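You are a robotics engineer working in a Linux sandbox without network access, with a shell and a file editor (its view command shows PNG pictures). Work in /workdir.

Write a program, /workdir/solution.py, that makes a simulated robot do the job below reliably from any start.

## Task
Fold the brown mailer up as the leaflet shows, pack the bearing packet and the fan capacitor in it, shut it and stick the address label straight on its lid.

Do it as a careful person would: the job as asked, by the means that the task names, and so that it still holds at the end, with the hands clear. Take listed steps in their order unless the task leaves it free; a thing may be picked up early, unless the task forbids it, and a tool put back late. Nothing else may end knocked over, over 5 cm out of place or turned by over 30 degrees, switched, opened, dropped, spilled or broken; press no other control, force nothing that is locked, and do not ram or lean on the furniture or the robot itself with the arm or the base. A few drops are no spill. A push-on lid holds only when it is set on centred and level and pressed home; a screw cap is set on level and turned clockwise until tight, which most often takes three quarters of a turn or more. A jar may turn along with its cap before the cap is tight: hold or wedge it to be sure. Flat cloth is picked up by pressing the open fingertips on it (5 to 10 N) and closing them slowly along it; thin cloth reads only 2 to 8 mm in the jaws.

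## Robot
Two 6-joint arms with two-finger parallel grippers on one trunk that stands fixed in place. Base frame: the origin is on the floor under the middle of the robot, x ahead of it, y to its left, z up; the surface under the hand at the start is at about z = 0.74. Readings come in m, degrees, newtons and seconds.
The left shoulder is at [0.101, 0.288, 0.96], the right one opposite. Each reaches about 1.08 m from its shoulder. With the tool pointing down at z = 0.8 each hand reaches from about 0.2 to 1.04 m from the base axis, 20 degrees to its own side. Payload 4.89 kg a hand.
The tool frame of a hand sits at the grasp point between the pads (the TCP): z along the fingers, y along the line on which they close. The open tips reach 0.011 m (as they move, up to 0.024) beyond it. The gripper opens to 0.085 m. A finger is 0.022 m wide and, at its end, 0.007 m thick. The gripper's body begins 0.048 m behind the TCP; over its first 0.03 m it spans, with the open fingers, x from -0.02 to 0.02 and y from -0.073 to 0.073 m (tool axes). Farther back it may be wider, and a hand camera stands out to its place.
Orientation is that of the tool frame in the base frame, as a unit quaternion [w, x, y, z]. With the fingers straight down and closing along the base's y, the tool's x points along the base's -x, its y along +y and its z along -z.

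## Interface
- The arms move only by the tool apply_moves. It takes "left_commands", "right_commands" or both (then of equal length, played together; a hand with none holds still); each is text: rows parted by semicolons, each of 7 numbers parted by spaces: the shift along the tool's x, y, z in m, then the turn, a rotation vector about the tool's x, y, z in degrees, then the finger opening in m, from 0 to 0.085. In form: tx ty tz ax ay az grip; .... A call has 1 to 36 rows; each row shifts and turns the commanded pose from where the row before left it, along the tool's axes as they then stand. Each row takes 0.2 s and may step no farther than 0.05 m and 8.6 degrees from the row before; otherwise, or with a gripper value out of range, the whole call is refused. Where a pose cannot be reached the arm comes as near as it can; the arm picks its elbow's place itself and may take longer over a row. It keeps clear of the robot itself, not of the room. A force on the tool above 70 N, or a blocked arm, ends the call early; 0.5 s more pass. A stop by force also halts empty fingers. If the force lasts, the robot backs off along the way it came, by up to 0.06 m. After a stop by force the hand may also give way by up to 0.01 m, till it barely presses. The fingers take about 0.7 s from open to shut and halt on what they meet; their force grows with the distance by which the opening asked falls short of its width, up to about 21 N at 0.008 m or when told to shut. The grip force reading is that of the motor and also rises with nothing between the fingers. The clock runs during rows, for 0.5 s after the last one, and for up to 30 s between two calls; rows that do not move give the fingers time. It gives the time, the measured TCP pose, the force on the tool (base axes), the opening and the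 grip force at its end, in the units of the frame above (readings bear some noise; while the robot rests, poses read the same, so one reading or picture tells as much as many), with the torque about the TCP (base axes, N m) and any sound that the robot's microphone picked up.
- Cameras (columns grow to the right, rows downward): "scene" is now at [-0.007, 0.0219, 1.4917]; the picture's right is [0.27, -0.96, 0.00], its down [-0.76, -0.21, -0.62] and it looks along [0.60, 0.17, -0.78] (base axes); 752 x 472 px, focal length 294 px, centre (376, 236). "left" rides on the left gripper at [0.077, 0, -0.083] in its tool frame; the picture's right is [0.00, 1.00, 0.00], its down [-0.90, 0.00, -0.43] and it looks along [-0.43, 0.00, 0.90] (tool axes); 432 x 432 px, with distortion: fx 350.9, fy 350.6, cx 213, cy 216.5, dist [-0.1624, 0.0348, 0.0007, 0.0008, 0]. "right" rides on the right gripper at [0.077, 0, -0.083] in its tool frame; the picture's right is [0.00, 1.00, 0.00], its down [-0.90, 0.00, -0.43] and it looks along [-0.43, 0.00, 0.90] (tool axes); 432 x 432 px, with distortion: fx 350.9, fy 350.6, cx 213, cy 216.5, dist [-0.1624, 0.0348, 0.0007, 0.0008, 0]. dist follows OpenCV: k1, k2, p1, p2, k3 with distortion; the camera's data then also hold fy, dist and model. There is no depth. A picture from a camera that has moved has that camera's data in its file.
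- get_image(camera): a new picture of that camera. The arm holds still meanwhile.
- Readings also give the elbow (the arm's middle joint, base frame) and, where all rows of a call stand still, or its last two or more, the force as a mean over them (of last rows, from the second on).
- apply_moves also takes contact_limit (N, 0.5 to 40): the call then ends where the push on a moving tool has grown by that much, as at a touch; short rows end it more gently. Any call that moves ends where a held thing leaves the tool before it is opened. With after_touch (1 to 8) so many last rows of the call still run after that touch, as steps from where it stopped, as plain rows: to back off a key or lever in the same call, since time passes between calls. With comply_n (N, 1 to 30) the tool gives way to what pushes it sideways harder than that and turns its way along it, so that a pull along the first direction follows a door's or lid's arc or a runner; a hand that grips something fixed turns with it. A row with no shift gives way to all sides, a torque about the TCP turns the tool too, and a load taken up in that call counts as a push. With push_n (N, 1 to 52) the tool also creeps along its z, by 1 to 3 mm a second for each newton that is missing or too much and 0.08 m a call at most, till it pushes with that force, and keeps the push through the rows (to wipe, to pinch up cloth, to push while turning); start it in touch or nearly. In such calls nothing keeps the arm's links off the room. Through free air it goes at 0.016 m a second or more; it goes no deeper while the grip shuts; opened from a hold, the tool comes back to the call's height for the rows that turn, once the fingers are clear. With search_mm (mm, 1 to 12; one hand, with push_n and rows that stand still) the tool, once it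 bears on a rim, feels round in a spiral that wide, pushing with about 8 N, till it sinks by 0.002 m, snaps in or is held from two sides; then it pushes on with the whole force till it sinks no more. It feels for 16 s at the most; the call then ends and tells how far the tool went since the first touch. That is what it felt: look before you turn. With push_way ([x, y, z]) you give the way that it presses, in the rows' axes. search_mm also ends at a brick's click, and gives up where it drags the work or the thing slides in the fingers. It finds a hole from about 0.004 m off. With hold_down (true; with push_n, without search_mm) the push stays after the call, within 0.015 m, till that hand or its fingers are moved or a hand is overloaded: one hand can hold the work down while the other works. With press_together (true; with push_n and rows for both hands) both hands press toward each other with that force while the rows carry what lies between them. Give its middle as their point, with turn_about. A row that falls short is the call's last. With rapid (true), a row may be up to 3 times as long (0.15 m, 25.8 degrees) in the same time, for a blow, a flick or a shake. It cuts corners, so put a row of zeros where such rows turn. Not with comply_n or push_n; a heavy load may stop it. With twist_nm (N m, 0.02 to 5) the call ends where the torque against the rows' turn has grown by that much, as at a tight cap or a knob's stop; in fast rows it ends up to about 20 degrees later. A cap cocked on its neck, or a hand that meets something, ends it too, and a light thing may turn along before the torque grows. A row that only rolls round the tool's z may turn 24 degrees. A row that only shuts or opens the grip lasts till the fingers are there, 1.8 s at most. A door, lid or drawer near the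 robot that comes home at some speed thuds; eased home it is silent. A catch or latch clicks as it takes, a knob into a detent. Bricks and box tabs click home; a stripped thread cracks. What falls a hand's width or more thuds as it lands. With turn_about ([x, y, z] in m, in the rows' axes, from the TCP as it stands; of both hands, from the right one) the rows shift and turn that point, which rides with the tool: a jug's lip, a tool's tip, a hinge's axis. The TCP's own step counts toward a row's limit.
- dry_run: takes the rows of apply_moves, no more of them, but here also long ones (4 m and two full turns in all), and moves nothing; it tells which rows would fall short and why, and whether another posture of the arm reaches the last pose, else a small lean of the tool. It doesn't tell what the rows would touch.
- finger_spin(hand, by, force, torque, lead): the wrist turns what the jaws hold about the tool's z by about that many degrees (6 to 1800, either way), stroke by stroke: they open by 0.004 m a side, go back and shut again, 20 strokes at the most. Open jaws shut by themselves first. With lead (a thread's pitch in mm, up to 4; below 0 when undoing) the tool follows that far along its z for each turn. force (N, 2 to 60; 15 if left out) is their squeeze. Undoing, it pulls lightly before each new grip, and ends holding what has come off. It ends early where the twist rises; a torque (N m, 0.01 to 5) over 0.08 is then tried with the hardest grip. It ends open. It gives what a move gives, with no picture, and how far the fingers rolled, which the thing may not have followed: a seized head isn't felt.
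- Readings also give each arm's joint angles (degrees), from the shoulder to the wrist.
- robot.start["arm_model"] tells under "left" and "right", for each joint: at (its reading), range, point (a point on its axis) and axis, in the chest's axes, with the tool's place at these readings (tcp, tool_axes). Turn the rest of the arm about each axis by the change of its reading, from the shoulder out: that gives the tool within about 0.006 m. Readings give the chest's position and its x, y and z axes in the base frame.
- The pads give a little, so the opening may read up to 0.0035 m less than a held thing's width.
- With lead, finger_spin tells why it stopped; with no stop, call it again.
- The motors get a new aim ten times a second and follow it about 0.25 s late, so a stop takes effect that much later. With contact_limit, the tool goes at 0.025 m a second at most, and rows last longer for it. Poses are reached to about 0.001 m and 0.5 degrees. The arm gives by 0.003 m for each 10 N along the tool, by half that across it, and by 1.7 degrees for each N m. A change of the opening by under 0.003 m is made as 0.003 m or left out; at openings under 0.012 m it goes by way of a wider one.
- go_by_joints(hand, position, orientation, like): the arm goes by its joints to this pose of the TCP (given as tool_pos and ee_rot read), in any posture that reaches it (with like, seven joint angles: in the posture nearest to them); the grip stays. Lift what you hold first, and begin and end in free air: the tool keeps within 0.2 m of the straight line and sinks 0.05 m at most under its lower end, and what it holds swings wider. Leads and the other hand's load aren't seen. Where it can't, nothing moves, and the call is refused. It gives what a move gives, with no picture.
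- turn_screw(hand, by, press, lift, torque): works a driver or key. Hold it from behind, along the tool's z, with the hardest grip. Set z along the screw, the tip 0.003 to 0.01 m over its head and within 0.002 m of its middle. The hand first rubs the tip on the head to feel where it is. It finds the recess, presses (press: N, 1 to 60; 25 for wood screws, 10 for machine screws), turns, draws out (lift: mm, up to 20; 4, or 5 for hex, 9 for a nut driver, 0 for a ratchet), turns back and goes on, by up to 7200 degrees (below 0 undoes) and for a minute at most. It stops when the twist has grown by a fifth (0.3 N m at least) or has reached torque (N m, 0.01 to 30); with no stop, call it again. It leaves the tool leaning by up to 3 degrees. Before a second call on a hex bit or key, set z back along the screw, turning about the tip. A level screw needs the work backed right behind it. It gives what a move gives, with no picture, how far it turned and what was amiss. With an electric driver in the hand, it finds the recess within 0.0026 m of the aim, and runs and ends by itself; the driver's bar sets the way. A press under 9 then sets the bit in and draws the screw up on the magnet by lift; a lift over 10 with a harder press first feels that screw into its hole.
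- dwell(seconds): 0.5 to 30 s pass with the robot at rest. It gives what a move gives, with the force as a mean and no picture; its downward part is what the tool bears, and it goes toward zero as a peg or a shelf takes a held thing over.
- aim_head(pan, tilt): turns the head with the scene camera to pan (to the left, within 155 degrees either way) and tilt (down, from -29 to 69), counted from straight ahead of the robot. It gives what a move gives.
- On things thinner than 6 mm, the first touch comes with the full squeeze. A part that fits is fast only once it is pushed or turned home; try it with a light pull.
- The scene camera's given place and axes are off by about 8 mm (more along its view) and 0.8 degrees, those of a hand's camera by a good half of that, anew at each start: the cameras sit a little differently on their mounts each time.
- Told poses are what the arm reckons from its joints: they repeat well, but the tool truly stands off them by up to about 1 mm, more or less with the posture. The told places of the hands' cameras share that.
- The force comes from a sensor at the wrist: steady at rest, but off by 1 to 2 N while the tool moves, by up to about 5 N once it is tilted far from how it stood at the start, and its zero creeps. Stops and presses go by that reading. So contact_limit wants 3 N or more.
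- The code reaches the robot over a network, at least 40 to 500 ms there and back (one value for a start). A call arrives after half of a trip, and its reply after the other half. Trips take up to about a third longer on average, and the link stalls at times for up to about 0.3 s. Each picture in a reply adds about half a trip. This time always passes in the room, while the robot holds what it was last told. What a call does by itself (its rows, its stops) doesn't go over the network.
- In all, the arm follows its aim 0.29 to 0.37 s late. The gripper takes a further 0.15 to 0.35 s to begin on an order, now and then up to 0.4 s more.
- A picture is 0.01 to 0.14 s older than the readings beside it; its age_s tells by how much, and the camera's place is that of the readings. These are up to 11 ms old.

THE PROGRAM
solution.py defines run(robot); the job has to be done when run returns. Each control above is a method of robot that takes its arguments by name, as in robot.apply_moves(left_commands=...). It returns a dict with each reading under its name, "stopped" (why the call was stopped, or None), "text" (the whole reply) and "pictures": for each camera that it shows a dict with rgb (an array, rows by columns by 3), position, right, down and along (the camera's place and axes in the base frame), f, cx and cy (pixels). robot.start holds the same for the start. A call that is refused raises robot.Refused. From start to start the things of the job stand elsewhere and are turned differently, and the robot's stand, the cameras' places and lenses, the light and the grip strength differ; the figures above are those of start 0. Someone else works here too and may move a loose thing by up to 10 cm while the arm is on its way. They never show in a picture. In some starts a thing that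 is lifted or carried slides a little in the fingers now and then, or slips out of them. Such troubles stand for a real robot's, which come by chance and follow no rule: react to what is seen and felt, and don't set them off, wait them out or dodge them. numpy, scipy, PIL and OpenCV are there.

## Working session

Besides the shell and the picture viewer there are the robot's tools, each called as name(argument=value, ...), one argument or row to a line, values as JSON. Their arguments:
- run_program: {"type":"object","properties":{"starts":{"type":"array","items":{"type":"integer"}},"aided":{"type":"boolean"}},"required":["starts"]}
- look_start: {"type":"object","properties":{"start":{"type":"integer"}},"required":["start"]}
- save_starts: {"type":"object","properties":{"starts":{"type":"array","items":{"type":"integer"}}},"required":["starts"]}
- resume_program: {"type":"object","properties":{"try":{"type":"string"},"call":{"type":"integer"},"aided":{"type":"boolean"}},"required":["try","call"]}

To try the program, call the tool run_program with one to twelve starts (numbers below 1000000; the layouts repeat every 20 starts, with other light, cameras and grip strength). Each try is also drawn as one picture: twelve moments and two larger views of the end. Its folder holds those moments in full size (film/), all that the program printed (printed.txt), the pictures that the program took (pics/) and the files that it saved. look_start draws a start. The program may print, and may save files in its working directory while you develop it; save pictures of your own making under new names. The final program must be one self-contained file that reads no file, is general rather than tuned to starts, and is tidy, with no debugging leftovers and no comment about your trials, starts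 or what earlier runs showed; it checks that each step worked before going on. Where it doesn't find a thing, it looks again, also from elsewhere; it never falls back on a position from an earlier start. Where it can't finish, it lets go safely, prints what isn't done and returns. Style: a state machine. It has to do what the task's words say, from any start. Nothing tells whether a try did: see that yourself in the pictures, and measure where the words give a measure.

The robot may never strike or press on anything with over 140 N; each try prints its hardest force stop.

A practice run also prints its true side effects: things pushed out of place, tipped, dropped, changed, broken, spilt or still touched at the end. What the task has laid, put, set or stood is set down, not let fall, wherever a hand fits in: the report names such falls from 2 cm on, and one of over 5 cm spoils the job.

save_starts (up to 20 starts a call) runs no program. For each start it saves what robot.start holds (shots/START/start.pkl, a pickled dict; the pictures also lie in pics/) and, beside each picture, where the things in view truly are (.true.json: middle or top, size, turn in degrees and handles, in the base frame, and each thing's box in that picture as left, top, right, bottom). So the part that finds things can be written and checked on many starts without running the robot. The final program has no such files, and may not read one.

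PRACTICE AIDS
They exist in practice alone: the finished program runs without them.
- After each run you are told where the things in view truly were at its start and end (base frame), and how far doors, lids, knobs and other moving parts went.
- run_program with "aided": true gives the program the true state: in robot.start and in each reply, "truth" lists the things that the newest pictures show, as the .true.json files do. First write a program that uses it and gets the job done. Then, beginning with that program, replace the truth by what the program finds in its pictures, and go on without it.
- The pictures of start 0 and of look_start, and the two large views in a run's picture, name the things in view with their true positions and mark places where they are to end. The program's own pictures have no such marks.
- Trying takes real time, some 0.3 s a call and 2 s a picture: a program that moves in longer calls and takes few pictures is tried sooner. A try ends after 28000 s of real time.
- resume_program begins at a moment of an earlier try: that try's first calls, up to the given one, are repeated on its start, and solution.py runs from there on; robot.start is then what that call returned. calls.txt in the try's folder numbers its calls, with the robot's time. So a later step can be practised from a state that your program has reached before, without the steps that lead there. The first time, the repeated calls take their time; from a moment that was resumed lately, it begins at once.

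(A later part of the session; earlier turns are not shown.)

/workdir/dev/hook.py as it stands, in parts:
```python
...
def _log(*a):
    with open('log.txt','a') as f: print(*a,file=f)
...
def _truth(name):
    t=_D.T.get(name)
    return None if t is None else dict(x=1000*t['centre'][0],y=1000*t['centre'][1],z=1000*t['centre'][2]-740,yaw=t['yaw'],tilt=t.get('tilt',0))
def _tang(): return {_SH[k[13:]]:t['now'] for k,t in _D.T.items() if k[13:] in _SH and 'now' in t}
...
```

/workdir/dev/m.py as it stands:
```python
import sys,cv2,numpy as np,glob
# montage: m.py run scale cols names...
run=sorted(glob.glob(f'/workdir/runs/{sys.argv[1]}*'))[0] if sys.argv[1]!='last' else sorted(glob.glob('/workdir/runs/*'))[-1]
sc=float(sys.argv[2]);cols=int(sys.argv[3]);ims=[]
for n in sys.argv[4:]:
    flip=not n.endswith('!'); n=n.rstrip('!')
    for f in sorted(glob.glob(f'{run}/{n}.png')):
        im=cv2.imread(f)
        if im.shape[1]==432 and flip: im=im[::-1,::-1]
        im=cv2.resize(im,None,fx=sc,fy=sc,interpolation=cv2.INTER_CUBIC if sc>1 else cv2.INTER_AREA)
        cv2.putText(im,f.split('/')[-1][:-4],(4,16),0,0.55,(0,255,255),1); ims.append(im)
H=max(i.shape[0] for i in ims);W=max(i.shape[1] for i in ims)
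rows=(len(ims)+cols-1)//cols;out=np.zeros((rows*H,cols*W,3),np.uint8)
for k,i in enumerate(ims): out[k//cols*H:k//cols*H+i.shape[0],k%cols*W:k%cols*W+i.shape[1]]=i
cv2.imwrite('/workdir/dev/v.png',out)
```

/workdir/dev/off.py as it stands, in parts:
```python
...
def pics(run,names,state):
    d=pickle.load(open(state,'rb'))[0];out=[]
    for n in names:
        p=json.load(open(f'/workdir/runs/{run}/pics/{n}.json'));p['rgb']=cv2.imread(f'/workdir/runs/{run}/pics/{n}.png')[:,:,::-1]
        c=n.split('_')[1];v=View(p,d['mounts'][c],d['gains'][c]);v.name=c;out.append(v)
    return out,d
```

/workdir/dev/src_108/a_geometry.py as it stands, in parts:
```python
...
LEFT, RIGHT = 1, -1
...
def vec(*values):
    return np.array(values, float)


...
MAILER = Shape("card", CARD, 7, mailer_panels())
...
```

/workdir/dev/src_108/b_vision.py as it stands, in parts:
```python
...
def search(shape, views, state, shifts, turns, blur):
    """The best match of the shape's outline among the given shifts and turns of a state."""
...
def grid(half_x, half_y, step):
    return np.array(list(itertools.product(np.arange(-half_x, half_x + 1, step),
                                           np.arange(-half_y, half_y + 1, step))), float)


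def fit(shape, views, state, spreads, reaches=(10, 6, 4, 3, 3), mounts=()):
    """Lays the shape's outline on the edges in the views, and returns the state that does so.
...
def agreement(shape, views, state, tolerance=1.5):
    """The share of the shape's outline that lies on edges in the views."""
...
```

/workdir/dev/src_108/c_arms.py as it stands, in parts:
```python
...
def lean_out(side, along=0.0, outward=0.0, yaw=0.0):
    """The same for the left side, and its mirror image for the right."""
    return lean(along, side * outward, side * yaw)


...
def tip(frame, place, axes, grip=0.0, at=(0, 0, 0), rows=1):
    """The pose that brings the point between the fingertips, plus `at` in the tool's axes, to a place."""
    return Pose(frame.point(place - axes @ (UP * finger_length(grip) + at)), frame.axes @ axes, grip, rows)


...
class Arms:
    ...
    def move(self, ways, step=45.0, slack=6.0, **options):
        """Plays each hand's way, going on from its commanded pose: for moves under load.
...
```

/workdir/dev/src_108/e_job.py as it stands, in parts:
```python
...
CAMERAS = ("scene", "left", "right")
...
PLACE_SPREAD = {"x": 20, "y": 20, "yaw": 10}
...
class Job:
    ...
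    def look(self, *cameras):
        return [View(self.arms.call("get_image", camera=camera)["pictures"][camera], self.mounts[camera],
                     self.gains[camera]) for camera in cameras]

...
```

View /workdir/dev/v.png

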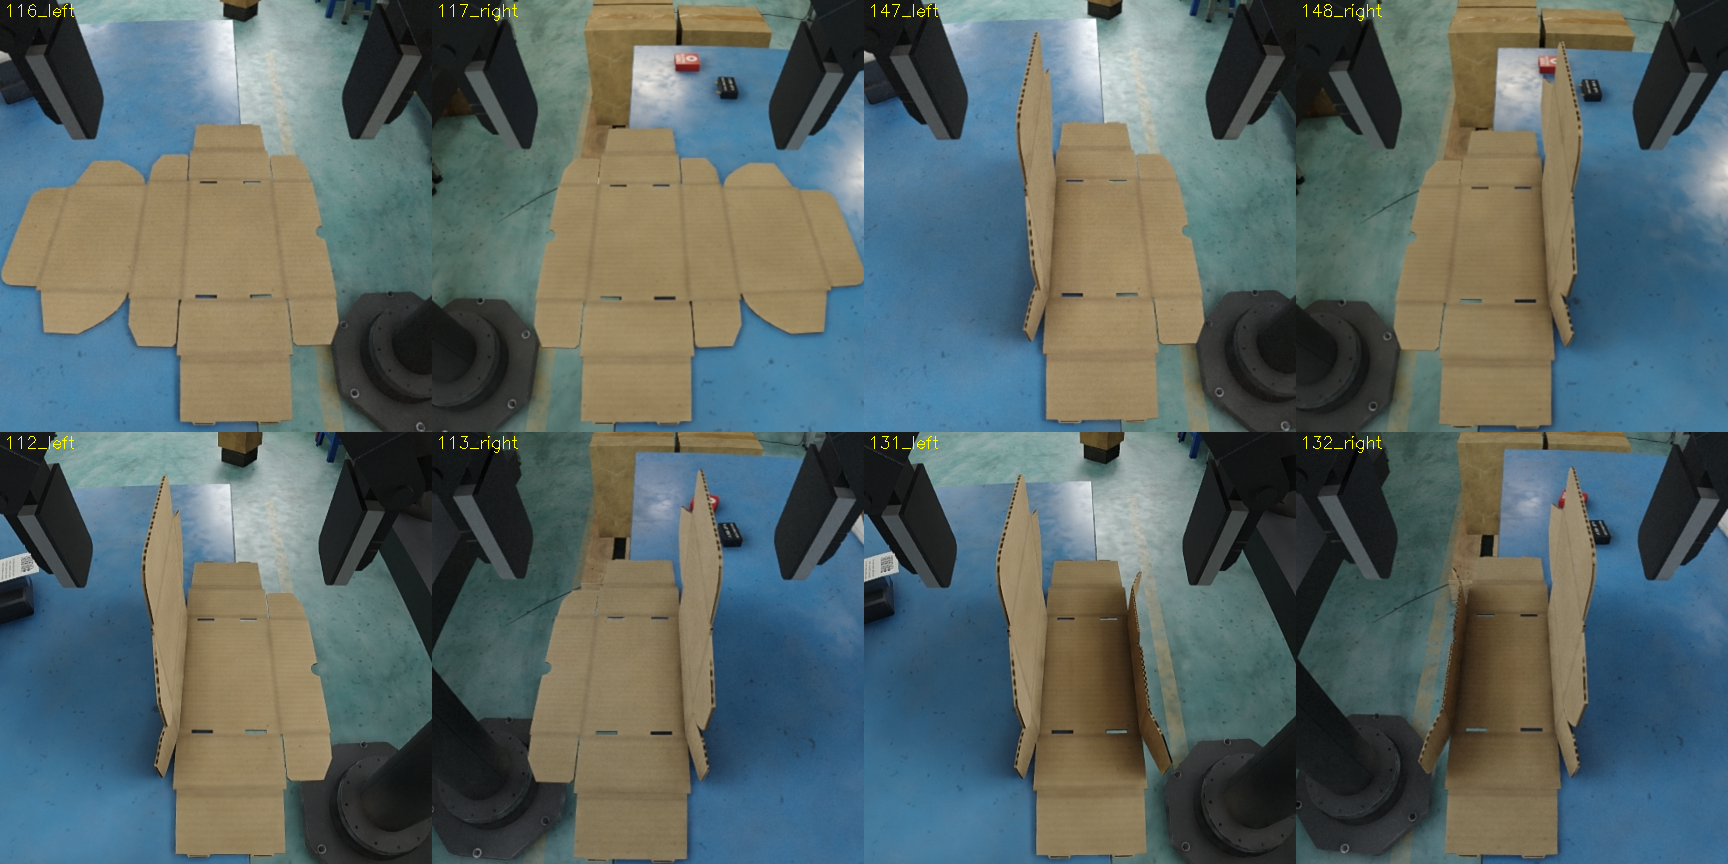

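```bash
cd /workdir; ls runs/109_start147/pics | grep scene.png | tr '\n' ' '; grep -n "get_image\|dwell" runs/109_start147/calls.txt | cut -d: -f2 | awk '{printf "%s(%s)%s ", $1,$2,substr($4,1,1)}' | cut -c1-3000; echo; grep -n "STATE\|SEEN" runs/110_start147/log.txt | cut -c1-200 | head -50; grep -n "STATE\|SEEN" runs/110_start151/log.txt | cut -c1-200 | head -30
```

```text
000_scene.png 002_scene.png 015_scene.png 022_scene.png 045_scene.png 068_scene.png 072_scene.png 087_scene.png 091_scene.png 115_scene.png 146_scene.png 164_scene.png 189_scene.png 213_scene.png 238_scene.png 249_scene.png 275_scene.png 285_scene.png 315_scene.png 338_scene.png 372_scene.png 414_scene.png 443_scene.png 471_scene.png 481_scene.png 503_scene.png 525_scene.png 535_scene.png 2(2.9)g 4(6.8)g 5(6.9)g 7(10.3)g 8(10.3)g 10(13.9)g 11(14.2)g 13(18.5)g 14(18.6)g 15(18.7)g 17(22.3)g 19(26.4)g 20(26.5)g 21(26.6)g 23(31.1)g 25(33.5)g 37(59.5)g 38(59.5)g 39(59.6)g 41(64.2)g 43(66.6)g 55(93.2)g 56(93.3)g 57(93.4)g 59(98.1)g 60(98.2)g 61(98.3)g 72(115.5)g 73(115.6)g 74(115.7)g 76(119.7)g 77(119.8)g 78(119.8)g 97(146.0)g 98(146.1)g 99(146.2)g 116(204.9)d 122(223.1)g 123(223.2)g 124(223.2)g 134(254.6)d 138(266.9)g 139(267.0)g 140(267.1)g 149(288.5)d 155(304.5)d 160(315.7)g 161(315.8)g 162(315.8)g 171(336.3)d 177(353.1)d 182(364.3)g 183(364.4)g 184(364.5)g 205(417.6)g 206(417.7)g 207(417.8)g 215(441.4)g 216(441.5)g 217(441.5)g 239(502.7)g 240(502.8)g 241(502.9)g 249(526.3)g 250(526.4)g 251(526.5)g 276(666.2)g 277(666.3)g 278(666.4)g 298(722.2)g 299(722.3)g 300(722.4)g 329(864.1)g 330(864.2)g 331(864.3)g 369(1019.1)g 370(1019.2)g 371(1019.3)g 396(1150.7)g 397(1150.8)g 398(1150.9)g 423(1282.0)g 424(1282.1)g 425(1282.2)g 433(1305.0)g 434(1305.1)g 435(1305.2)g 455(1359.3)g 456(1359.3)g 457(1359.4)g 477(1414.7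)g 478(1414.8)g 479(1414.9)g 487(1438.7)g 488(1438.8)g 489(1438.9)g 

1:STATE survey call 0
17:   SEEN agree=0.97 depth=112.0 y=-45 yaw=16.4 err -1.3,-2.0,-0.6 
20:   SEEN find_label address label 925.2,-407.1,29.1 err -0.8,-1.1,0.1
21:STATE bring_to_edge call 17
26:   SEEN agree=0.97 depth=112.1 y=-45 yaw=16.4 err -1.3,-1.9,-0.6 
29:   SEEN look_closely fan capacitor 820.9,320.8,49.7 err 4.9,-4.2,-0.3
36:   SEEN pick fan capacitor 820.1,320.9,49.6 
43:STATE bring_to_edge call 35
48:   SEEN agree=0.98 depth=112.1 y=-45 yaw=16.4 err -1.2,-2.0,-0.6 
51:   SEEN look_closely bearing packet 923.9,268.1,12.6 err 0.9,-2.9,-1.4
58:   SEEN pick bearing packet 924.6,268.9,12.9 
68:STATE inspect call 55
73:   SEEN agree=0.90 depth=112.7 y=-45 yaw=16.4 err -0.6,-2.5,-0.6 
74:STATE bring_to_edge call 59
79:   SEEN agree=0.98 depth=112.0 y=-45 yaw=16.4 err -1.3,-2.0,-0.6 
82:   SEEN look_closely bearing packet 924.2,266.5,12.6 err 1.2,-2.5,-0.4
89:   SEEN pick bearing packet 924.9,267.3,12.7 
96:STATE bring_to_edge call 77
101:   SEEN agree=0.98 depth=112.1 y=-45 yaw=16.4 err -1.2,-2.0,-0.6 
106:   SEEN agree=0.63 depth=112.9 y=-45 yaw=16.5 err -0.4,-1.7,-0.5 
116:STATE bring_to_edge call 94
121:   SEEN agree=0.98 depth=107.9 y=5 yaw=-1.8 err -1.3,-2.5,0.2 
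126:   SEEN agree=0.69 depth=108.7 y=6 yaw=-1.8 err -0.5,-2.0,0.2 
144:STATE inspect call 119
149:   SEEN agree=0.89 depth=20.5 y=4 yaw=-0.2 err -0.7,-1.6,-0.2 
150:STATE fold_back_wall call 123
176:   SEEN agree=0.78 depth=15.4 y=2 yaw=-0.3 err -0.8,-2.2,-0.3 
177:STATE fold_front_wall call 148
194:   SEEN agree=0.69 depth=17.8 y=2 yaw=0.0 err -0.4,-2.4,0.0 eLF=-10/-15 eRB=-11/-13
195:STATE fold_ears call 164
218:   SEEN agree=0.75 depth=19.0 y=2 yaw=-0.1 err -0.2,-2.1,-0.1 
219:STATE fold_ears call 186
242:   SEEN agree=0.78 depth=19.5 y=2 yaw=-0.0 err 0.3,-2.1,-0.0 F=87/84 eRB=85/82
243:STATE fold_side_wall call 208
270:   SEEN agree=0.75 depth=21.9 y=1 yaw=-0.8 err 0.7,-3.2,-0.8 eLF=83/90 eLB=83/90 eRB=85/82
271:STATE fold_side_wall call 234
295:   SEEN agree=0.81 depth=23.3 y=2 yaw=-0.7 err 0.1,-1.5,-0.7 lid=2/-1 eLF=84/90 eLB=85/90 eRF=83/90 eRB=85/90
296:STATE move_box call 257
301:   SEEN agree=0.74 depth=24.6 y=3 yaw=-0.5 err 1.4,-0.1,-0.5 B=92/89 tuck=-3/-0 eRF=85/90 eRB=85/90
307:STATE inspect call 266
312:   SEEN agree=0.83 depth=82.5 y=-1 yaw=-0.1 err 0.3,-1.8,-0.1 eLF=85/90 eLB=85/90 eRF=84/90 eRB=84/90
313:STATE pack call 270
326:   SEEN look_closely bearing packet 671.5,463.8,-0.4 err 0.5,-3.2,-0.4
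333:   SEEN pick bearing packet 673.5,464.2,-0.9 
342:   SEEN agree=0.67 depth=82.5 y=-2 yaw=0.1 err 0.3,-2.8,0.1 eLF=83/90 eLB=83/90 eRF=84/90 eRB=84/90
348:STATE pack call 301
356:   SEEN look_closely fan capacitor 747.9,358.3,-89.2 err 4.9,-2.7,0.8
363:   SEEN pick fan capacitor 748.0,359.0,-89.9 
372:   SEEN agree=0.73 depth=84.0 y=-1 yaw=0.1 err 1.8,-2.4,0.1 B=93/89 lid=-4/-0 eLF=82/90 eLB=83/90 eRF=84/90 eRB=84/90
378:STATE pack call 327
1:STATE survey call 0
17:   SEEN agree=0.96 depth=148.8 y=12 yaw=16.4 err -1.4,-1.4,-0.6 
20:   SEEN find_label address label 806.3,-191.0,21.5 err -0.7,0.0,-0.5
21:STATE bring_to_edge call 17
26:   SEEN agree=0.96 depth=148.8 y=11 yaw=16.4 err -1.4,-1.5,-0.6 
31:   SEEN agree=0.62 depth=148.6 y=11 yaw=16.6 err -1.7,-1.5,-0.4 
44:STATE bring_to_edge call 37
49:   SEEN agree=0.99 depth=84.8 y=-44 yaw=-1.9 err -0.7,-1.2,0.1 
54:   SEEN agree=0.73 depth=84.8 y=-44 yaw=-2.0 err -0.6,-1.0,0.0 
72:STATE inspect call 62
77:   SEEN agree=0.86 depth=20.9 y=-46 yaw=-0.1 err -0.6,-1.1,-0.1 
78:STATE fold_back_wall call 66
104:   SEEN agree=0.79 depth=16.0 y=-49 yaw=-0.6 err -0.5,-2.0,-0.6 
105:STATE fold_front_wall call 91
122:   SEEN agree=0.70 depth=18.1 y=-49 yaw=-0.4 err -0.3,-0.9,-0.4 eLF=-14/-17
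123:STATE fold_ears call 107
146:   SEEN agree=0.77 depth=18.6 y=-49 yaw=-0.4 err 0.2,-0.9,-0.4 
147:STATE fold_ears call 129
170:   SEEN agree=0.81 depth=19.0 y=-49 yaw=-0.4 err -0.4,-1.1,-0.4 lid=-4/-1
171:STATE fold_side_wall call 151
196:   SEEN agree=0.78 depth=20.5 y=-50 yaw=-1.0 err 0.1,-1.9,0.0 eLF=85/90 eLB=84/90
197:STATE fold_side_wall call 175
222:   SEEN agree=0.79 depth=21.8 y=-49 yaw=-0.7 err 0.4,-0.1,-0.7 eLF=86/90 eLB=86/90 eRF=81/90 eRB=81/90
223:STATE move_box call 199
228:   SEEN agree=0.67 depth=22.8 y=-49 yaw=-0.8 err 1.4,-0.2,-0.8 B=93/89 lid=-5/-1 eLF=86/90 eLB=86/90 eRF=85/90 eRB=86/90
234:STATE inspect call 208
239:   SEEN agree=0.86 depth=83.2 y=-50 yaw=-0.4 err -0.3,-0.7,-0.4 eLF=86/90 eLB=86/90 eRF=82/90 eRB=83/90
240:STATE pack call 212
245:   SEEN look_closely bearing packet 603.8,370.4,70.7 err -0.2,-1.6,-0.3
252:   SEEN pick bearing packet 604.9,370.7,70.6 
```

```bash
cd /workdir; python3 dev/m.py 109_start147 1.0 4 pics/214_left pics/215_right pics/239_left pics/240_right  ../109_start151/pics/181_left ../109_start151/pics/182_right ../109_start151/pics/211_left ../109_start151/pics/212_right; sed -n 243,296p runs/110_start147/log.txt | cut -c1-220; sed -n 150,212p runs/109_start151/calls.txt | awk '{printf "%s(%s)%s ", $1,$2,substr($4,1,1)}'
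```

```text
STATE fold_side_wall call 208
#209 [402] fold_side_wall:1358 l:-53.2,250.0,141.2 F=0,-0,2 r:-16.0,-70.6,170.0 F=-0,-1,-0
#210 [404] hold:1207 r:1.7,-30.1,17.4 F=-0,-1,0
#211 [406] hold:1208 r:1.8,-30.3,5.8 F=-1,-1,-0
#212 [407] hold:1209 r:2.0,-30.2,4.8 F=-8,-5,31
#213 [408] fold_side_wall:1361 l:-54.9,251.9,14.4 F=0,-0,2 r:2.1,-30.2,4.8 F=-7,-4,30
#214 [411] fold_side_wall:1362 l:-56.4,252.7,-20.1 F=-0,-0,2 r:2.1,-30.1,4.8 F=-7,-4,30
#215 [412] fold_side_wall:1363 l:-57.0,225.9,-28.6 F=0,-0,2 r:2.2,-30.1,4.8 F=-7,-4,29
#216 [417] fold_side_wall:1364 l:-0.2,117.7,110.4 F=0,1,1 r:2.5,-30.0,4.8 F=-7,-5,32 | Li=5 Lt=5 eLF=88 Lo=80 eLB=88
#217 [419] fold_side_wall:1365 l:0.3,137.7,95.9 F=1,1,2 w=60.4 r:2.5,-30.0,4.8 F=-7,-4,32 | Lo=83 mailer@573,4,1,-90,0
#218 [424] fold_side_wall:1366 l:0.5,80.7,63.9 F=2,0,3 w=60.8 r:2.7,-29.9,4.8 F=-7,-4,31 | Li=20 Lt=65 eLF=90 Lo=90 eLB=90
#219 [426] fold_side_wall:1367 l:0.1,73.4,54.8 F=1,0,2 w=54.3 r:2.7,-29.9,4.8 F=-6,-4,31 STOP stopped in row 6 (left hand): the held thing left the tool; the comman | Li=22 Lt=76
#220 [427] fold_side_wall:1367 l:0.2,73.5,53.9 F=-1,0,3 w=54.3 r:2.7,-29.9,4.8 F=-7,-4,31
#221 [430] fold_side_wall:1370 l:0.5,78.5,39.9 F=0,0,4 w=44.5 r:2.8,-29.9,4.8 F=-6,-4,31 | Li=33 Lt=90
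#222 [432] fold_side_wall:1370 l:0.3,87.4,32.0 F=-1,0,0 w=27.0 r:2.9,-29.9,4.8 F=-6,-4,31 STOP stopped in row 8 (left hand): the held thing left the tool; the comman | Li=59 Lt=92 B=85
#223 [433] fold_side_wall:1370 l:0.3,87.2,32.1 F=-0,2,4 w=27.0 r:2.9,-29.9,4.8 F=-6,-4,31
#224 [436] fold_side_wall:1370 l:0.5,88.4,25.7 F=-2,1,0 w=24.7 r:3.0,-29.9,4.8 F=-6,-4,31 STOP stopped in row 8 (left hand): the held thing left the tool; the comman | Li=63 Lt=94
#225 [438] fold_side_wall:1370 l:-0.2,86.7,16.3 F=-0,2,1 w=28.5 r:3.0,-29.9,4.7 F=-5,-4,31 | Lt=96
#226 [442] fold_side_wall:1376 l:-0.1,96.2,18.0 F=1,1,-0 w=9.9 r:3.0,-29.9,4.7 F=-5,-4,31 STOP stopped in row 12 (left hand): the held thing left the tool; the comma | Li=100 Lt=80
#227 [446] fold_side_wall:1376 l:-0.0,90.0,17.7 F=-2,2,0 w=22.4 r:3.2,-29.9,4.7 F=-5,-3,31 HEARD click, click | F=88 Li=98 B=88
#228 [448] fold_side_wall:1377 l:-0.4,89.9,18.6 F=-0,-0,0 w=30.4 r:3.2,-29.9,4.7 F=-4,-3,31
#229 [449] fold_side_wall:1378 l:0.5,89.1,93.2 F=0,-1,-0 w=30.4 r:3.3,-29.9,4.7 F=-5,-3,31
#230 [451] fold_side_wall:1383 l:0.6,89.5,222.9 F=-0,-0,0 w=30.4 r:1.9,-30.4,121.1 F=0,-0,-1
#231 [456] view_mailer:957 l:15.8,168.2,313.9 F=0,-0,0 w=84.7 r:15.2,-168.9,313.2 F=-0,0,-1 w=85.0
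#232 [456] view_mailer:958 pic scene
#233 [456] view_mailer:958 pic left
#234 [456] view_mailer:958 pic right
   SEEN agree=0.75 depth=21.9 y=1 yaw=-0.8 err 0.7,-3.2,-0.8 eLF=83/90 eLB=83/90 eRB=85/82
STATE fold_side_wall call 234
#235 [461] fold_side_wall:1358 l:-15.8,69.0,171.0 F=0,0,1 r:-52.7,-250.9,141.0 F=-1,-1,-1
#236 [462] hold:1207 l:6.1,39.6,16.7 F=0,-0,1
#237 [464] hold:1208 l:6.4,40.5,5.1 F=0,-1,2
#238 [466] hold:1209 l:6.3,40.6,4.3 F=-7,2,30
#239 [468] fold_side_wall:1361 l:6.5,40.6,4.3 F=-7,2,31 r:-55.1,-252.5,15.1 F=-1,-0,-2
#240 [471] fold_side_wall:1362 l:6.6,40.6,4.3 F=-6,2,30 r:-56.0,-251.7,-20.9 F=-0,-0,-1
#241 [472] fold_side_wall:1363 l:6.7,40.6,4.3 F=-6,1,30 r:-56.2,-226.0,-28.4 F=-0,-1,-1
#242 [476] fold_side_wall:1364 l:7.1,40.5,4.1 F=-5,1,30 r:-0.9,-117.2,110.4 F=-0,-2,-2 | Ro=78 Rt=6 Ri=5 mailer@575,4,1,-90,0
#243 [479] fold_side_wall:1365 l:7.1,40.5,4.1 F=-4,2,30 r:-0.4,-137.5,96.1 F=0,-1,-1 w=60.4 | Ro=81
#244 [483] fold_side_wall:1366 l:7.4,40.4,4.2 F=-4,1,30 r:-0.2,-81.0,63.4 F=1,-0,2 w=60.8 | eRF=90 Ro=90 Rt=71 Ri=13 eRB=90
#245 [485] fold_side_wall:1367 l:7.4,40.4,4.2 F=-4,2,30 r:-0.3,-73.9,54.2 F=-1,0,1 w=55.5 | Ro=87 Rt=90 Ri=10
#246 [488] fold_side_wall:1370 l:7.5,40.4,4.2 F=-3,1,30 r:0.3,-78.2,40.2 F=1,-1,3 w=42.9 | Ro=89 Rt=98 Ri=27
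#247 [490] fold_side_wall:1370 l:7.5,40.3,4.2 F=-3,1,30 r:-0.6,-86.5,30.1 F=2,2,2 w=27.0 | Ri=57
#248 [493] fold_side_wall:1370 l:7.6,40.3,4.2 F=-3,1,30 r:-0.2,-86.0,16.3 F=1,3,3 w=28.9 | Ri=63
#249 [496] fold_side_wall:1376 l:7.6,40.0,4.2 F=-3,-0,30 r:-1.0,-92.2,16.7 F=-1,1,0 w=9.9 STOP stopped in row 9 (right hand): the held thing left the tool; the comma | Rt=79 Ri=101
#250 [500] fold_side_wall:1376 l:7.6,39.9,4.2 F=-3,-0,30 r:1.3,-89.8,18.5 F=-1,-1,0 w=22.0 HEARD click, click | Rt=80 Lt=81 Ri=99
#251 [502] fold_side_wall:1377 l:7.8,40.0,4.2 F=-3,-0,30 r:0.6,-89.6,18.3 F=-1,-0,0 w=30.0
#252 [504] fold_side_wall:1378 l:7.8,40.0,4.2 F=-2,0,30 r:-0.0,-90.1,93.5 F=-0,0,0 w=30.0
#253 [505] fold_side_wall:1383 l:7.5,40.3,121.5 F=0,0,0 r:0.7,-91.0,223.3 F=-1,-0,-0 w=30.0
#254 [509] view_mailer:957 l:12.8,169.0,314.1 F=-0,-0,1 w=84.7 r:16.4,-169.6,313.4 F=-2,-0,-0 w=85.0
#255 [509] view_mailer:958 pic scene
#256 [509] view_mailer:958 pic left
#257 [509] view_mailer:958 pic right
   SEEN agree=0.81 depth=23.3 y=2 yaw=-0.7 err 0.1,-1.5,-0.7 lid=2/-1 eLF=84/90 eLB=85/90 eRF=83/90 eRB=85/90
STATE move_box call 257
150(327.7)g 151(328.0)g 152(333.0)a 153(334.9)a 154(336.5)a 155(338.3)a 156(339.7)a 157(342.4)a 158(343.6)a 159(348.0)a 160(350.2)a 161(355.1)a 162(357.1)a 163(359.3)a 164(360.9)a 165(363.3)a 166(367.5)a 167(373.9)a 168(380.7)a 169(386.7)a 170(389.6)a 171(391.3)a 172(393.4)a 173(397.5)a 174(399.3)a 175(403.5)a 176(403.8)g 177(404.1)g 178(404.5)g 179(409.4)a 180(411.3)a 181(412.9)a 182(414.7)a 183(416.3)a 184(418.9)a 185(420.1)a 186(424.5)a 187(426.8)a 188(432.3)a 189(434.3)a 190(437.4)a 191(439.8)a 192(442.0)a 193(446.5)a 194(452.9)a 195(454.1)a 196(455.1)a 197(459.5)a 198(464.4)a 199(464.7)g 200(465.1)g 201(465.4)g 202(469.8)a 203(472.6)a 204(476.0)a 205(478.7)a 206(483.7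)a 207(485.1)a 208(489.2)a 209(489.4)g 210(489.8)g 211(490.1)g 212(494.8)a 
```

View /workdir/dev/v.png

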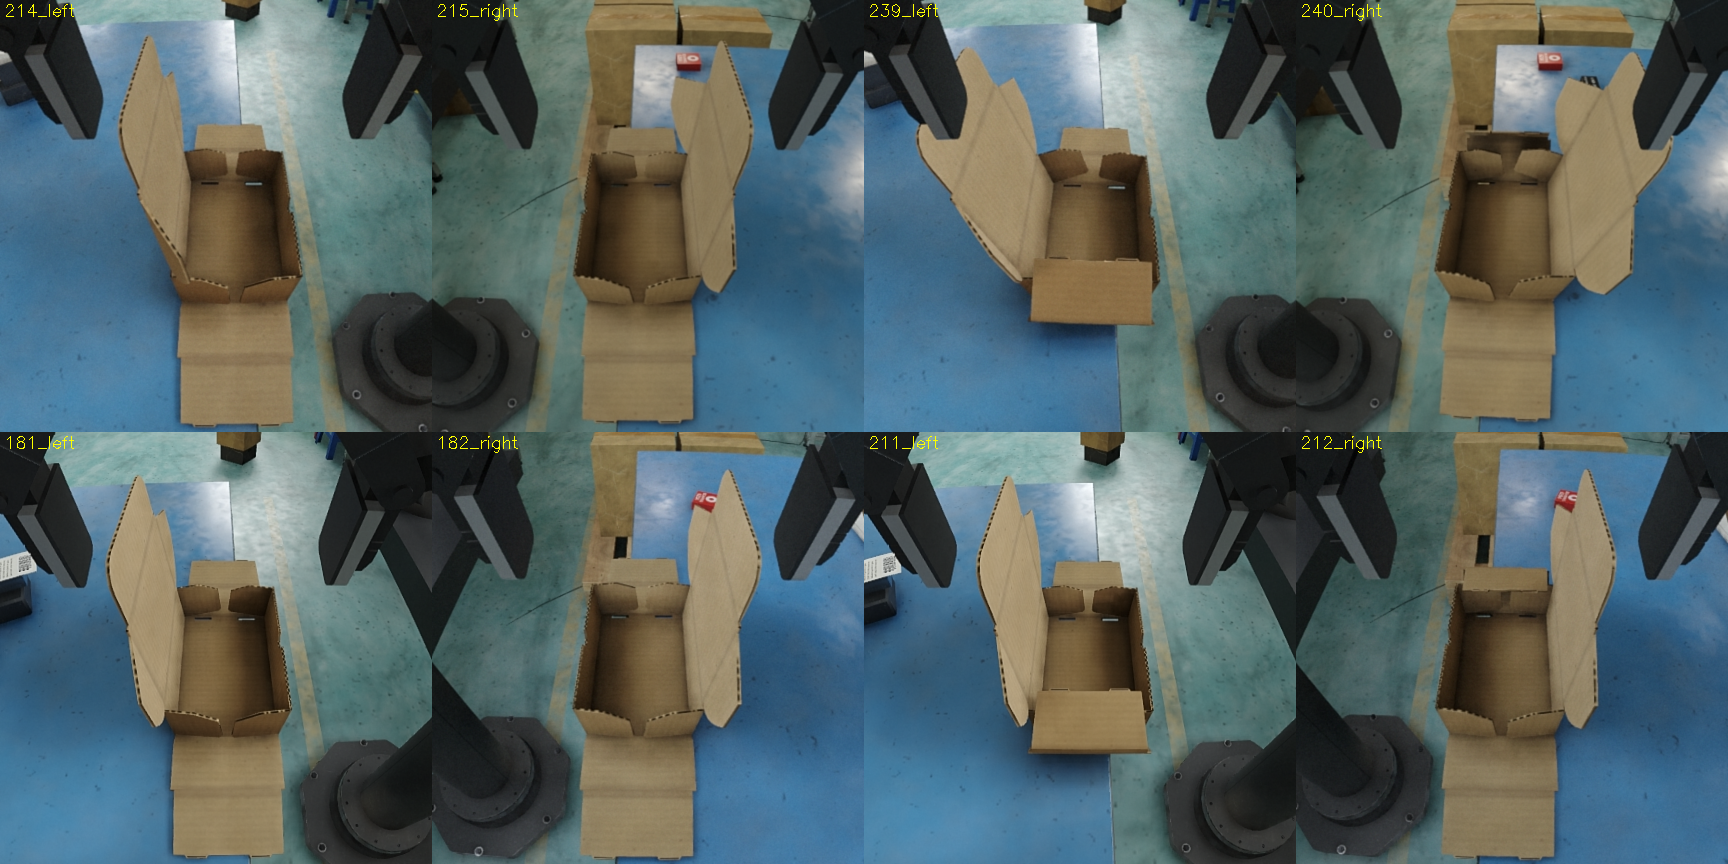

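```bash
cd /workdir; cat dev/src/c_arms.py; sed -n 385,482p dev/src/e_job.py
```

```text
# ---------------------------------------------------------------- the arms

Pose = namedtuple("Pose", "point axes grip rows", defaults=(None, None, None, 1))
DOWN = np.diag([-1.0, 1.0, -1.0])
OPEN = 85.0
PAD_HALF_WIDTH, PAD = 11.0, 6.5
CAMERA, CAMERA_TILT = vec(77, 0, -83), 25.5
EASY_YAW = 35.0


def lean(along=0.0, across=0.0, yaw=0.0):
    """A hand that points down, turned by yaw, with its wrist tipped toward +u and +v."""
    return rotation((-across, along, 0)) @ rotation(UP * yaw) @ DOWN


def lean_out(side, along=0.0, outward=0.0, yaw=0.0):
    """The same for the left side, and its mirror image for the right."""
    return lean(along, side * outward, side * yaw)


def lean_of(side, axes):
    """The three angles of `lean`, with the yaw counted the way the wrist can turn."""
    up = -axes[:, 2]
    tilt = up[:2] * np.degrees(np.arccos(np.clip(up[2], -1, 1))) / (np.linalg.norm(up[:2]) + 1e-12)
    twist = rotation((tilt[1], -tilt[0], 0)) @ axes @ DOWN
    yaw = np.degrees(np.arctan2(twist[1, 0], twist[0, 0]))
    return vec(*tilt, wrap(yaw + side * EASY_YAW) - side * EASY_YAW)


def finger_length(grip):
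    """How far the fingertips stand beyond the tool's point."""
    return np.sqrt(57.5 ** 2 - (grip / 2 - 5.5) ** 2) - 33


def tip_radius(axes, normal):
    """How far the shut fingertips reach out along a normal."""
    return PAD_HALF_WIDTH * abs(normal @ axes[:, 0]) + PAD * abs(normal @ axes[:, 1])


def tip(frame, place, axes, grip=0.0, at=(0, 0, 0), rows=1):
    """The pose that brings the point between the fingertips, plus `at` in the tool's axes, to a place."""
    return Pose(frame.point(place - axes @ (UP * finger_length(grip) + at)), frame.axes @ axes, grip, rows)


def gaze(frame, target, distance, yaw, tilt, grip=OPEN):
    """The pose in which the hand's camera looks at a place, toward yaw and tilted off the vertical."""
    turn = rotation(UP * yaw)
    axes = turn @ lean(CAMERA_TILT - tilt)
    camera = target - distance * turn @ vec(sin(tilt), 0, -cos(tilt))
    return Pose(frame.point(camera - axes @ CAMERA), frame.axes @ axes, grip)


class Arms:
    """Turns poses into rows, and keeps the newest readings and the commanded poses."""

    ROWS_A_CALL = 36

    def __init__(self, robot):
        self.robot = robot
        self.reading = robot.start
        self.aim = {side: self.pose(side) for side in SIDES}
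        self.heard = ""
        self.kept_shut = set()

    def pose(self, side):
        w, x, y, z = self.reading[f"{HAND[side]}_ee_rot"]
        return Pose(self.point(side), Rotation.from_quat([x, y, z, w]).as_matrix(), min(self.width(side), OPEN))

    def point(self, side):
        return 1000 * np.array(self.reading[f"{HAND[side]}_tool_pos"])

    def force(self, side):
        return np.array(self.reading[f"{HAND[side]}_contact_force"])

    def width(self, side):
        return 1000 * self.reading[f"{HAND[side]}_grip_width"]

    def call(self, control, **arguments):
        try:
            reply = getattr(self.robot, control)(**arguments)
        except self.robot.Refused as refusal:
            raise Trouble(f"the robot refused a call: {refusal}") from refusal
        self.reading = {**self.reading, **reply}
        self.heard += reply.get("heard") or ""
        return reply

    def wait(self, seconds):
        self.call("dwell", seconds=seconds)

    def resume_from_reading(self, side):
        self.aim[side] = self.pose(side)._replace(grip=self.aim[side].grip)

    def steps(self, side, way, step):
        """Cuts a way into poses that are one row apart. What a pose leaves out stays as it was."""
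        poses, last = [], self.aim[side]
        for pose in way:
            pose = Pose(*(old if new is None else new for old, new in zip(last, pose)))
            if side in self.kept_shut:
                pose = pose._replace(grip=0.0)
            start, end = lean_of(side, last.axes), lean_of(side, pose.axes)
            turn = np.linalg.norm(end[:2] - start[:2]) + abs(end[2] - start[2])
            count = int(np.ceil(max(pose.rows, np.linalg.norm(pose.point - last.point) / step, turn / 8.4)))
            for share in np.arange(1, count + 1) / count:
                poses.append(Pose(last.point + share * (pose.point - last.point),
                                  lean(*(start + share * (end - start))), pose.grip))
            last = pose
        return poses

    def rows(self, side, poses):
        rows = []
        for last, pose in zip([self.aim[side]] + poses, poses):
            values = (*(pose.point - last.point) @ last.axes / 1000,
                      *rotation_vector(last.axes.T @ pose.axes), pose.grip / 1000)
            rows.append(" ".join(f"{value:.5f}" for value in values))
        return ";".join(rows)

    def move(self, ways, step=45.0, slack=6.0, **options):
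        """Plays each hand's way, going on from its commanded pose: for moves under load.

        The robot halts when something slides out of the fingers, as card does in the course
        of folding, and at a row that is out of reach. Unless the hand is then more than
        `slack` short of that row, the way is taken up again.
        """
        plans = {side: self.steps(side, way, step) for side, way in ways.items()}
        while any(plans.values()):
            leads = {side: self.steps(side, plan[:1], step + 1)[:-1] for side, plan in plans.items()}
            batch = {side: leads[side] + plans[side] or [self.aim[side]] for side in plans}
            count = min(max(map(len, batch.values())), self.ROWS_A_CALL)
            batch = {side: (poses + poses[-1:] * count)[:count] for side, poses in batch.items()}
            commands = {f"{HAND[side]}_commands": self.rows(side, poses) for side, poses in batch.items()}
            reply = self.call("apply_moves", **commands, **options)
            stopped, short = reply["stopped"] or "", "".join(re.findall(".*hand out of reach.*", reply["text"]))
            row = re.search(r"row (\d+)", stopped + short)
            count = int(np.clip(int(row.group(1)), 1, count)) if row else count
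            last = {side: poses[count - 1] for side, poses in batch.items()}
            for side in batch:
                self.aim[side] = last[side]
                fell_short = f"{HAND[side]} hand out" in short
                plans[side] = plans[side][max(count - len(leads[side]) - bool(stopped), int(fell_short)):]
                if stopped or fell_short:
                    self.resume_from_reading(side)
            if stopped and "left the tool" not in stopped:
                raise Trouble(stopped)
            if short:
                self.check_places(last, slack)

    def check_places(self, poses, slack):
        for side, pose in poses.items():
            if np.linalg.norm(self.point(side) - pose.point) > slack:
                raise Trouble(f"the {HAND[side]} hand did not reach its place")

    def can_follow(self, side, way):
        """Tells whether a way is in the arm's reach, without moving."""
        self.resume_from_reading(side)
        reply = self.call("dry_run", **{f"{HAND[side]}_commands": self.rows(side, way)})
        return "would fall short" not in reply["text"]

    def touch(self, side, pose, force=4.0):
        """Creeps toward a pose. Tells whether something stopped the hand on the way."""
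        self.resume_from_reading(side)
        step = max(1.0, np.linalg.norm(pose.point - self.point(side)) / self.ROWS_A_CALL)
        poses = self.steps(side, [pose], step)[:self.ROWS_A_CALL]
        reply = self.call("apply_moves", **{f"{HAND[side]}_commands": self.rows(side, poses)}, contact_limit=force)
        self.aim[side] = poses[-1]
        self.resume_from_reading(side)
        return bool(reply["stopped"])

    def travel(self, ways, step=45.0, slack=6.0):
        """Plays ways that begin and end free of load, and checks that the hands got there."""
        for side in ways:
            self.resume_from_reading(side)
        self.move(ways, step, slack)
        self.check_places({side: self.aim[side] for side in ways}, slack)

    def rise(self, sides, height):
        """Lifts hands straight up out of a touch."""
        for side in sides:
            self.resume_from_reading(side)
        self.move({side: [Pose(self.point(side) + UP * min(20, height), rows=2), Pose(self.point(side) + UP * height)]
                   for side in sides}, slack=30)

    def bear_down(self, side, force, way=()):
        """Presses down from a touch and along a way, and keeps pressing while the other hand works."""
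        down = [float(part) for part in -UP @ self.aim[side].axes]
        self.move({side: [Pose(rows=5), *way]}, step=4, push_n=force, push_way=down, hold_down=True)
        self.arms.bear_down(side, force)

    def fold_back_wall(self):
        """Tips the blank over the edge to get a finger under the lid, then overbends the back wall."""
        arms, frame, edge = self.arms, self.frame, -self.depth
        tipping, pressing = lean(-12, 0, 90), lean(10, 10, -110)

        def seesaw(angle):
            normal = vec(-sin(angle), 0, cos(angle))
            place = vec(edge - 80 * cos(angle), -40, -80 * sin(angle))
            return tip(frame, place + normal * (CARD + tip_radius(tipping, normal)), tipping)

        def behind(angle, out):
            """A point `out` from the bottom along the back wall and the sagging lid, and the normal there."""
            sag = angle + max(out - WALL, 0) / 12
            place = vec(HALF_DEPTH, 0, CARD / 2) + min(out, WALL) * vec(cos(angle), 0, sin(angle))
            return place + max(out - WALL, 0) * vec(cos(sag), 0, sin(sag)), vec(sin(sag), 0, -cos(sag))

        def under_wing(angle):
            place, normal = behind(angle, 135)
            gap = np.interp(angle, (20, 40, 60, 80), (22, 18, 14, 11))
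            return tip(frame, place + 108 * ACROSS + gap * normal, lean(0, 65, 90 - angle))

        def on_back(angle, out, v, axes):
            place, normal = behind(angle, out)
            return tip(frame, place + v * ACROSS + normal * (CARD / 2 + tip_radius(axes, normal)), axes)

        scooping = lean(0, 65, 70)
        self.go_over({RIGHT: tip(frame, vec(edge - 80, -40, 60), tipping),
                      LEFT: tip(frame, vec(185, 200, 120), scooping)})
        arms.travel({RIGHT: [seesaw(-8)], LEFT: [tip(frame, vec(185, 180, 30), scooping)]})
        arms.travel({RIGHT: [seesaw(angle) for angle in range(-6, 21, 2)]})
        arms.travel({LEFT: [tip(frame, vec(185, 108, 30), scooping)]}, step=20)
        arms.travel({RIGHT: [*map(seesaw, range(18, -9, -2)), tip(frame, vec(edge - 80, -40, 100), tipping)]})
        self.hold(RIGHT, 10, -60, lean(-20, -20, 30))
        arms.travel({LEFT: [under_wing(angle) for angle in (*range(20, 91, 5), *range(85, 34, -5))]})
        arms.rise([RIGHT], 90)
        self.hold(RIGHT, -5, -150, lean(0, -30, 90))
        rising = [under_wing(angle) for angle in range(40, 126, 5)]
        sliding = [on_back(125, 125, 70, lean(5, 48, -65)), on_back(125, 100, 35, lean(10, 25, -100)),
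                   on_back(125, 70, 10, pressing), on_back(125, 48, 0, pressing)]
        bending = [on_back(angle, 48, 0, pressing) for angle in range(130, 161, 5)]
        arms.travel({LEFT: rising})
        arms.move({LEFT: sliding}, step=15)
        arms.move({LEFT: bending}, step=3)
        arms.wait(8)
        arms.move({LEFT: (rising[5:] + sliding + bending)[::-1]}, step=15)
        arms.travel({LEFT: [Pose(arms.point(LEFT) + frame.axes @ (0, 100, 50))]})
        arms.rise([RIGHT], 150)
        return self.check_fold({"back": 88, ("wing", LEFT): 8, **{("back ear", side): -16 for side in SIDES}})

    def fold_front_wall(self):
        """Lifts the front wall from below, where it juts over the edge, and overbends it."""
        arms, frame = self.arms, self.frame
        lifting, holding, v = lean(-13), lean(-10, 25), -40

        def on_wall(angle, gap=0.0):
            out, deep = (60.4, np.interp(angle, (0, 30, 90), (21, 17, 13.4))) if angle <= 105 else (47, 0)
            place = vec(-HALF_DEPTH - out * cos(angle) - CARD / 2 * sin(angle) - gap, v,
                        CARD / 2 + out * sin(angle) - CARD / 2 * cos(angle))
            return tip(frame, place, lifting, at=(-PAD_HALF_WIDTH, 0, -deep))

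        self.go_over({LEFT: tip(frame, vec(-20, 90, 170), holding), RIGHT: tip(frame, vec(-146, v - 40, 170), lifting)})
        arms.travel({RIGHT: [tip(frame, vec(-146, v, 60), lifting), tip(frame, vec(-140, v, -19), lifting)]})
        self.hold(LEFT, 15, 60, holding, 35)
        arms.travel({RIGHT: [on_wall(0, 2), on_wall(0, -0.5)]}, step=4)
        arms.move({RIGHT: [on_wall(angle) for angle in (5, 10, 20, 40)]}, step=4)
        arms.move({RIGHT: [on_wall(angle) for angle in range(45, 136, 5)]}, step=8)
        arms.move({RIGHT: [on_wall(155)]}, step=2)
        arms.wait(8)
        arms.move({RIGHT: [*map(on_wall, range(155, 69, -5)), tip(frame, vec(-100, v, 100), lifting)]})
        arms.rise([LEFT], 100)
        return self.check_fold({"front": 88, **{("front ear", side): -18 for side in SIDES}})

    def fold_ears(self):
        """Sweeps the two ears of one side inward, well past their place."""
        arms, frame = self.arms, self.frame
        side = min(EARS, key=lambda ear: self.angle(ear) > 65)[1]
        holding, waiting = lean_out(-side, -12, 12), lean_out(side, 0, 20)
        self.go_over({side: tip(frame, vec(-40, side * 210, 170), waiting),
                      -side: tip(frame, vec(-15, -side * 40, 170), holding)})
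        self.hold(-side, 8, -side * 15, holding, start=130)
        for end, wall in ((-1, "front"), (1, "back")):
            self.sweep_ear(side, end, self.angle(wall))
        arms.rise([-side], 130)
        return self.check_fold({("front ear", side): 83, ("back ear", side): 83})

    def sweep_ear(self, side, end, wall):
        arms, frame = self.arms, self.frame
        upward, inward, outward = vec(end * cos(wall), 0, sin(wall)), vec(-end * sin(wall), 0, cos(wall)), side * ACROSS

        def hand(angle):
            if end > 0:
                return lean_out(side, *blend(angle, {0: (10, 45, 30), 90: (-4, 48, 0), 145: (-6, 50, 0)}))
            return lean_out(side, *blend(angle, {0: (0, slant), 55: ((20 - slant) / 3, 20), 100: (0, 20)}))

        def on_ear(angle, gap=0.0, height=None):
            height = height or np.interp(angle, (0, 90, 145), (27 - slant / 4, 28, 13))
```

```bash
cd /workdir; cat > dev/est.py <<'E'
exec(open('/workdir/dev/off.py').read())
for run,names,state in (('109_start151',['180_scene','181_left','182_right'],'runs/110_start151/state_0151_fold_side_wall.pk'),('109_start151',['210_scene','211_left','212_right'],'runs/110_start151/state_0151_fold_side_wall.pk'),('109_start147',['213_scene','214_left','215_right'],'runs/110_start147/state_0208_fold_side_wall.pk')):
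    V,d=pics(run,names,'/workdir/'+state);m=d['mailer']
    sp={**PLACE_SPREAD, **{h:6 for h in MAILER.panels if abs(m.get(h,0))>1}};sp.update(lid=10,tuck=6)
    if agreement(MAILER,V,fit(MAILER,V,m,sp))<.55: m=search(MAILER,V,m,grid(140,140,10),np.arange(-10,11,5),9)
    st=fit(MAILER,V,m,sp);st=fit(MAILER,V,st,sp);print(run,agreement(MAILER,V,st),{k:round(float(v),1) for k,v in st.items()})
E
python3 dev/est.py; sed -n 171,196p runs/110_start151/log.txt | cut -c1-220
```

```text
109_start151 0.8260292164674635 {'x': 471.5, 'y': -47.7, 'yaw': -0.4, 'back': 85.8, ('wing', 1): 9.8, ('back ear', 1): 84.3, ('back ear', -1): 81.9, 'lid': -3.1, 'tuck': 0.4, 'front': 86.6, ('front ear', 1): 82.2, ('front ear', -1): 84.0}
109_start151 0.6203208556149733 {'x': 474.2, 'y': -48.3, 'yaw': -1.3, 'back': 87.0, ('wing', 1): 11.0, ('back ear', 1): 83.4, ('back ear', -1): 82.5, 'lid': -2.2, 'tuck': 0.2, 'front': 83.6, ('front ear', 1): 82.3, ('front ear', -1): 84.0}
109_start147 0.7701149425287356 {'x': 571.5, 'y': 2.2, 'yaw': -0.1, 'back': 85.8, ('wing', 1): 26.0, ('back ear', 1): 83.7, ('back ear', -1): 83.5, 'lid': -2.0, 'tuck': -0.9, 'front': 87.3, ('front ear', 1): 82.6, ('front ear', -1): 83.1}
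STATE fold_side_wall call 151
#152 [332] fold_side_wall:1358 l:-52.5,251.0,140.0 F=-2,-2,-4 r:-15.5,-69.5,170.0 F=-1,-0,1
#153 [334] hold:1207 l:-52.2,251.2,140.0 F=-2,-2,-5 r:2.5,-30.3,16.3 F=-1,-0,1
#154 [336] hold:1208 l:-52.2,251.2,140.0 F=-2,-2,-4 r:2.3,-30.1,6.2 F=-1,0,1
#155 [338] hold:1209 l:-52.6,251.2,140.3 F=-2,-2,-5 r:2.7,-30.2,5.4 F=-4,-2,30
#156 [339] fold_side_wall:1361 l:-55.6,251.6,15.1 F=-2,-3,-3 r:2.7,-30.2,5.4 F=-5,-2,31
#157 [342] fold_side_wall:1362 l:-56.4,253.0,-20.5 F=-2,-3,-4 r:2.7,-30.2,5.4 F=-4,-2,30
#158 [343] fold_side_wall:1363 l:-55.6,226.0,-28.4 F=-2,-3,-4 r:2.7,-30.2,5.4 F=-4,-2,30
#159 [347] fold_side_wall:1364 l:0.3,116.4,109.9 F=-2,-1,-4 r:3.1,-30.2,5.4 F=-4,-2,29 | Li=5 eLF=88 eLB=88 Lt=5 Lo=80 mailer@473,-48,1,-91,0
#160 [350] fold_side_wall:1365 l:0.3,137.1,95.5 F=-1,-2,-4 w=60.5 r:3.1,-30.2,5.4 F=-4,-2,30 | Lo=83
#161 [354] fold_side_wall:1366 l:0.4,80.5,64.3 F=2,-1,1 w=60.8 r:3.2,-30.1,5.4 F=-3,-2,29 | Li=20 eLF=90 eLB=90 Lt=64 Lo=90
#162 [356] fold_side_wall:1367 l:0.5,73.2,54.2 F=1,-0,2 w=54.7 r:3.2,-30.1,5.4 F=-3,-2,29 | Li=23 Lt=75
#163 [359] fold_side_wall:1370 l:0.8,78.8,41.4 F=1,-1,1 w=43.9 r:3.2,-30.1,5.4 F=-3,-2,30 STOP stopped in row 8 (left hand): the held thing left the tool; the comman | B=84 Li=32 Lt=90
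#164 [360] fold_side_wall:1370 l:0.6,78.3,40.6 F=1,2,4 w=44.5 r:3.2,-30.1,5.4 F=-3,-2,30
#165 [364] fold_side_wall:1370 l:0.1,87.4,29.8 F=-1,2,4 w=27.2 r:3.2,-30.3,5.1 F=-3,-2,29 | Li=60 Lt=93
#166 [367] fold_side_wall:1370 l:0.2,87.0,16.3 F=0,2,4 w=28.4 r:3.2,-30.3,5.1 F=-3,-2,30 | Li=62 Lt=96
#167 [374] fold_side_wall:1376 l:-0.2,90.0,16.6 F=0,1,0 w=22.0 r:3.2,-30.2,5.1 F=-3,-2,30 | Li=101 Lt=78
#168 [380] fold_side_wall:1376 l:0.3,90.0,15.7 F=1,1,1 w=21.6 r:3.3,-30.2,5.1 F=-2,-2,29 HEARD click, click | F=88 B=88 Li=98 Lt=81
#169 [382] fold_side_wall:1377 l:-0.2,90.1,16.6 F=1,-0,1 w=29.5 r:3.3,-30.1,5.1 F=-3,-2,29
#170 [384] fold_side_wall:1378 l:-0.3,89.8,91.8 F=0,-1,0 w=29.5 r:3.3,-30.1,5.1 F=-3,-2,29
#171 [386] fold_side_wall:1383 l:1.1,90.0,221.9 F=0,0,0 w=29.5 r:2.8,-29.2,123.3 F=-1,0,0
#172 [390] view_mailer:957 l:14.1,168.6,313.8 F=0,-1,-1 w=85.0 r:17.6,-169.0,314.4 F=-1,0,0 w=85.0
#173 [390] view_mailer:958 pic scene
#174 [390] view_mailer:958 pic left
#175 [390] view_mailer:958 pic right
   SEEN agree=0.78 depth=20.5 y=-50 yaw=-1.0 err 0.1,-1.9,0.0 eLF=85/90 eLB=84/90
```

```bash
cd /workdir; cat > dev/x151.py <<'E'
CALL=166
def experiment(j):
    arms=j.arms;side=LEFT
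    j.mailer.update(x=471.5,y=-47.7,yaw=-0.4);frame=j.frame
    def astride(grip, z, tilt=0, rows=4):
        return tip(frame, vec(0, side * 100.2, z), lean_out(side, 0, tilt), grip, (0, side * grip / 2, 0), rows)
    j.look(*CAMERAS)
    _log('truth',_tang(),_truth('brown mailer'))
    arms.aim[side]=astride(27,16)
    for squeeze in (7,4):
        for pose in (20, 16), (14, 17), (10, 18), (squeeze, 19), (12, 18), (22, 18):
            arms.move({side:[astride(*pose)]})
            _log('   ',pose,arms.reading['left_gripper_force'],{k:v for k,v in _tang().items() if k in('Lo','Lt','Li','F','B','eLF','eLB')})
            if pose[0]==squeeze: j.look(*CAMERAS)
E
dev/mk runs/110_start151/state_0151_fold_side_wall.pk dev/x151.py; python3 - <<'E'
import glob,re
# clicks by squeeze count in hook logs
import collections
C=collections.Counter()
for f in sorted(glob.glob('/workdir/runs/*/log.txt')):
    if int(f.split('/')[-2][:3])<60: continue
    t=open(f).read()
    for blk in t.split('STATE ')[1:]:
        if not blk.startswith('fold_side_wall'): continue
        L=[l for l in blk.split('\n') if 'fold_side_wall:' in l]
        h=[i for i,l in enumerate(L) if 'click' in l]
        ts=[float(re.search(r'\[(\d+)\]',l).group(1)) for l in L]
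        k=[i for i,l in enumerate(L) if re.search(r'w=(2[6-9]|30)\.',l) and re.search(r',1[5-7]\.\d F',l)]
        if h and k: C[round((ts[h[-1]]-ts[k[0]])/6.8)]+=1
        else: C['none',f.split('/')[-2]]+=1
print(C)
E
```

```text
Counter({1: 35, 2: 35, ('none', '070_start18'): 5, ('none', '083_start46'): 5, 3: 3, ('none', '073_start22'): 2, 4: 1})
```

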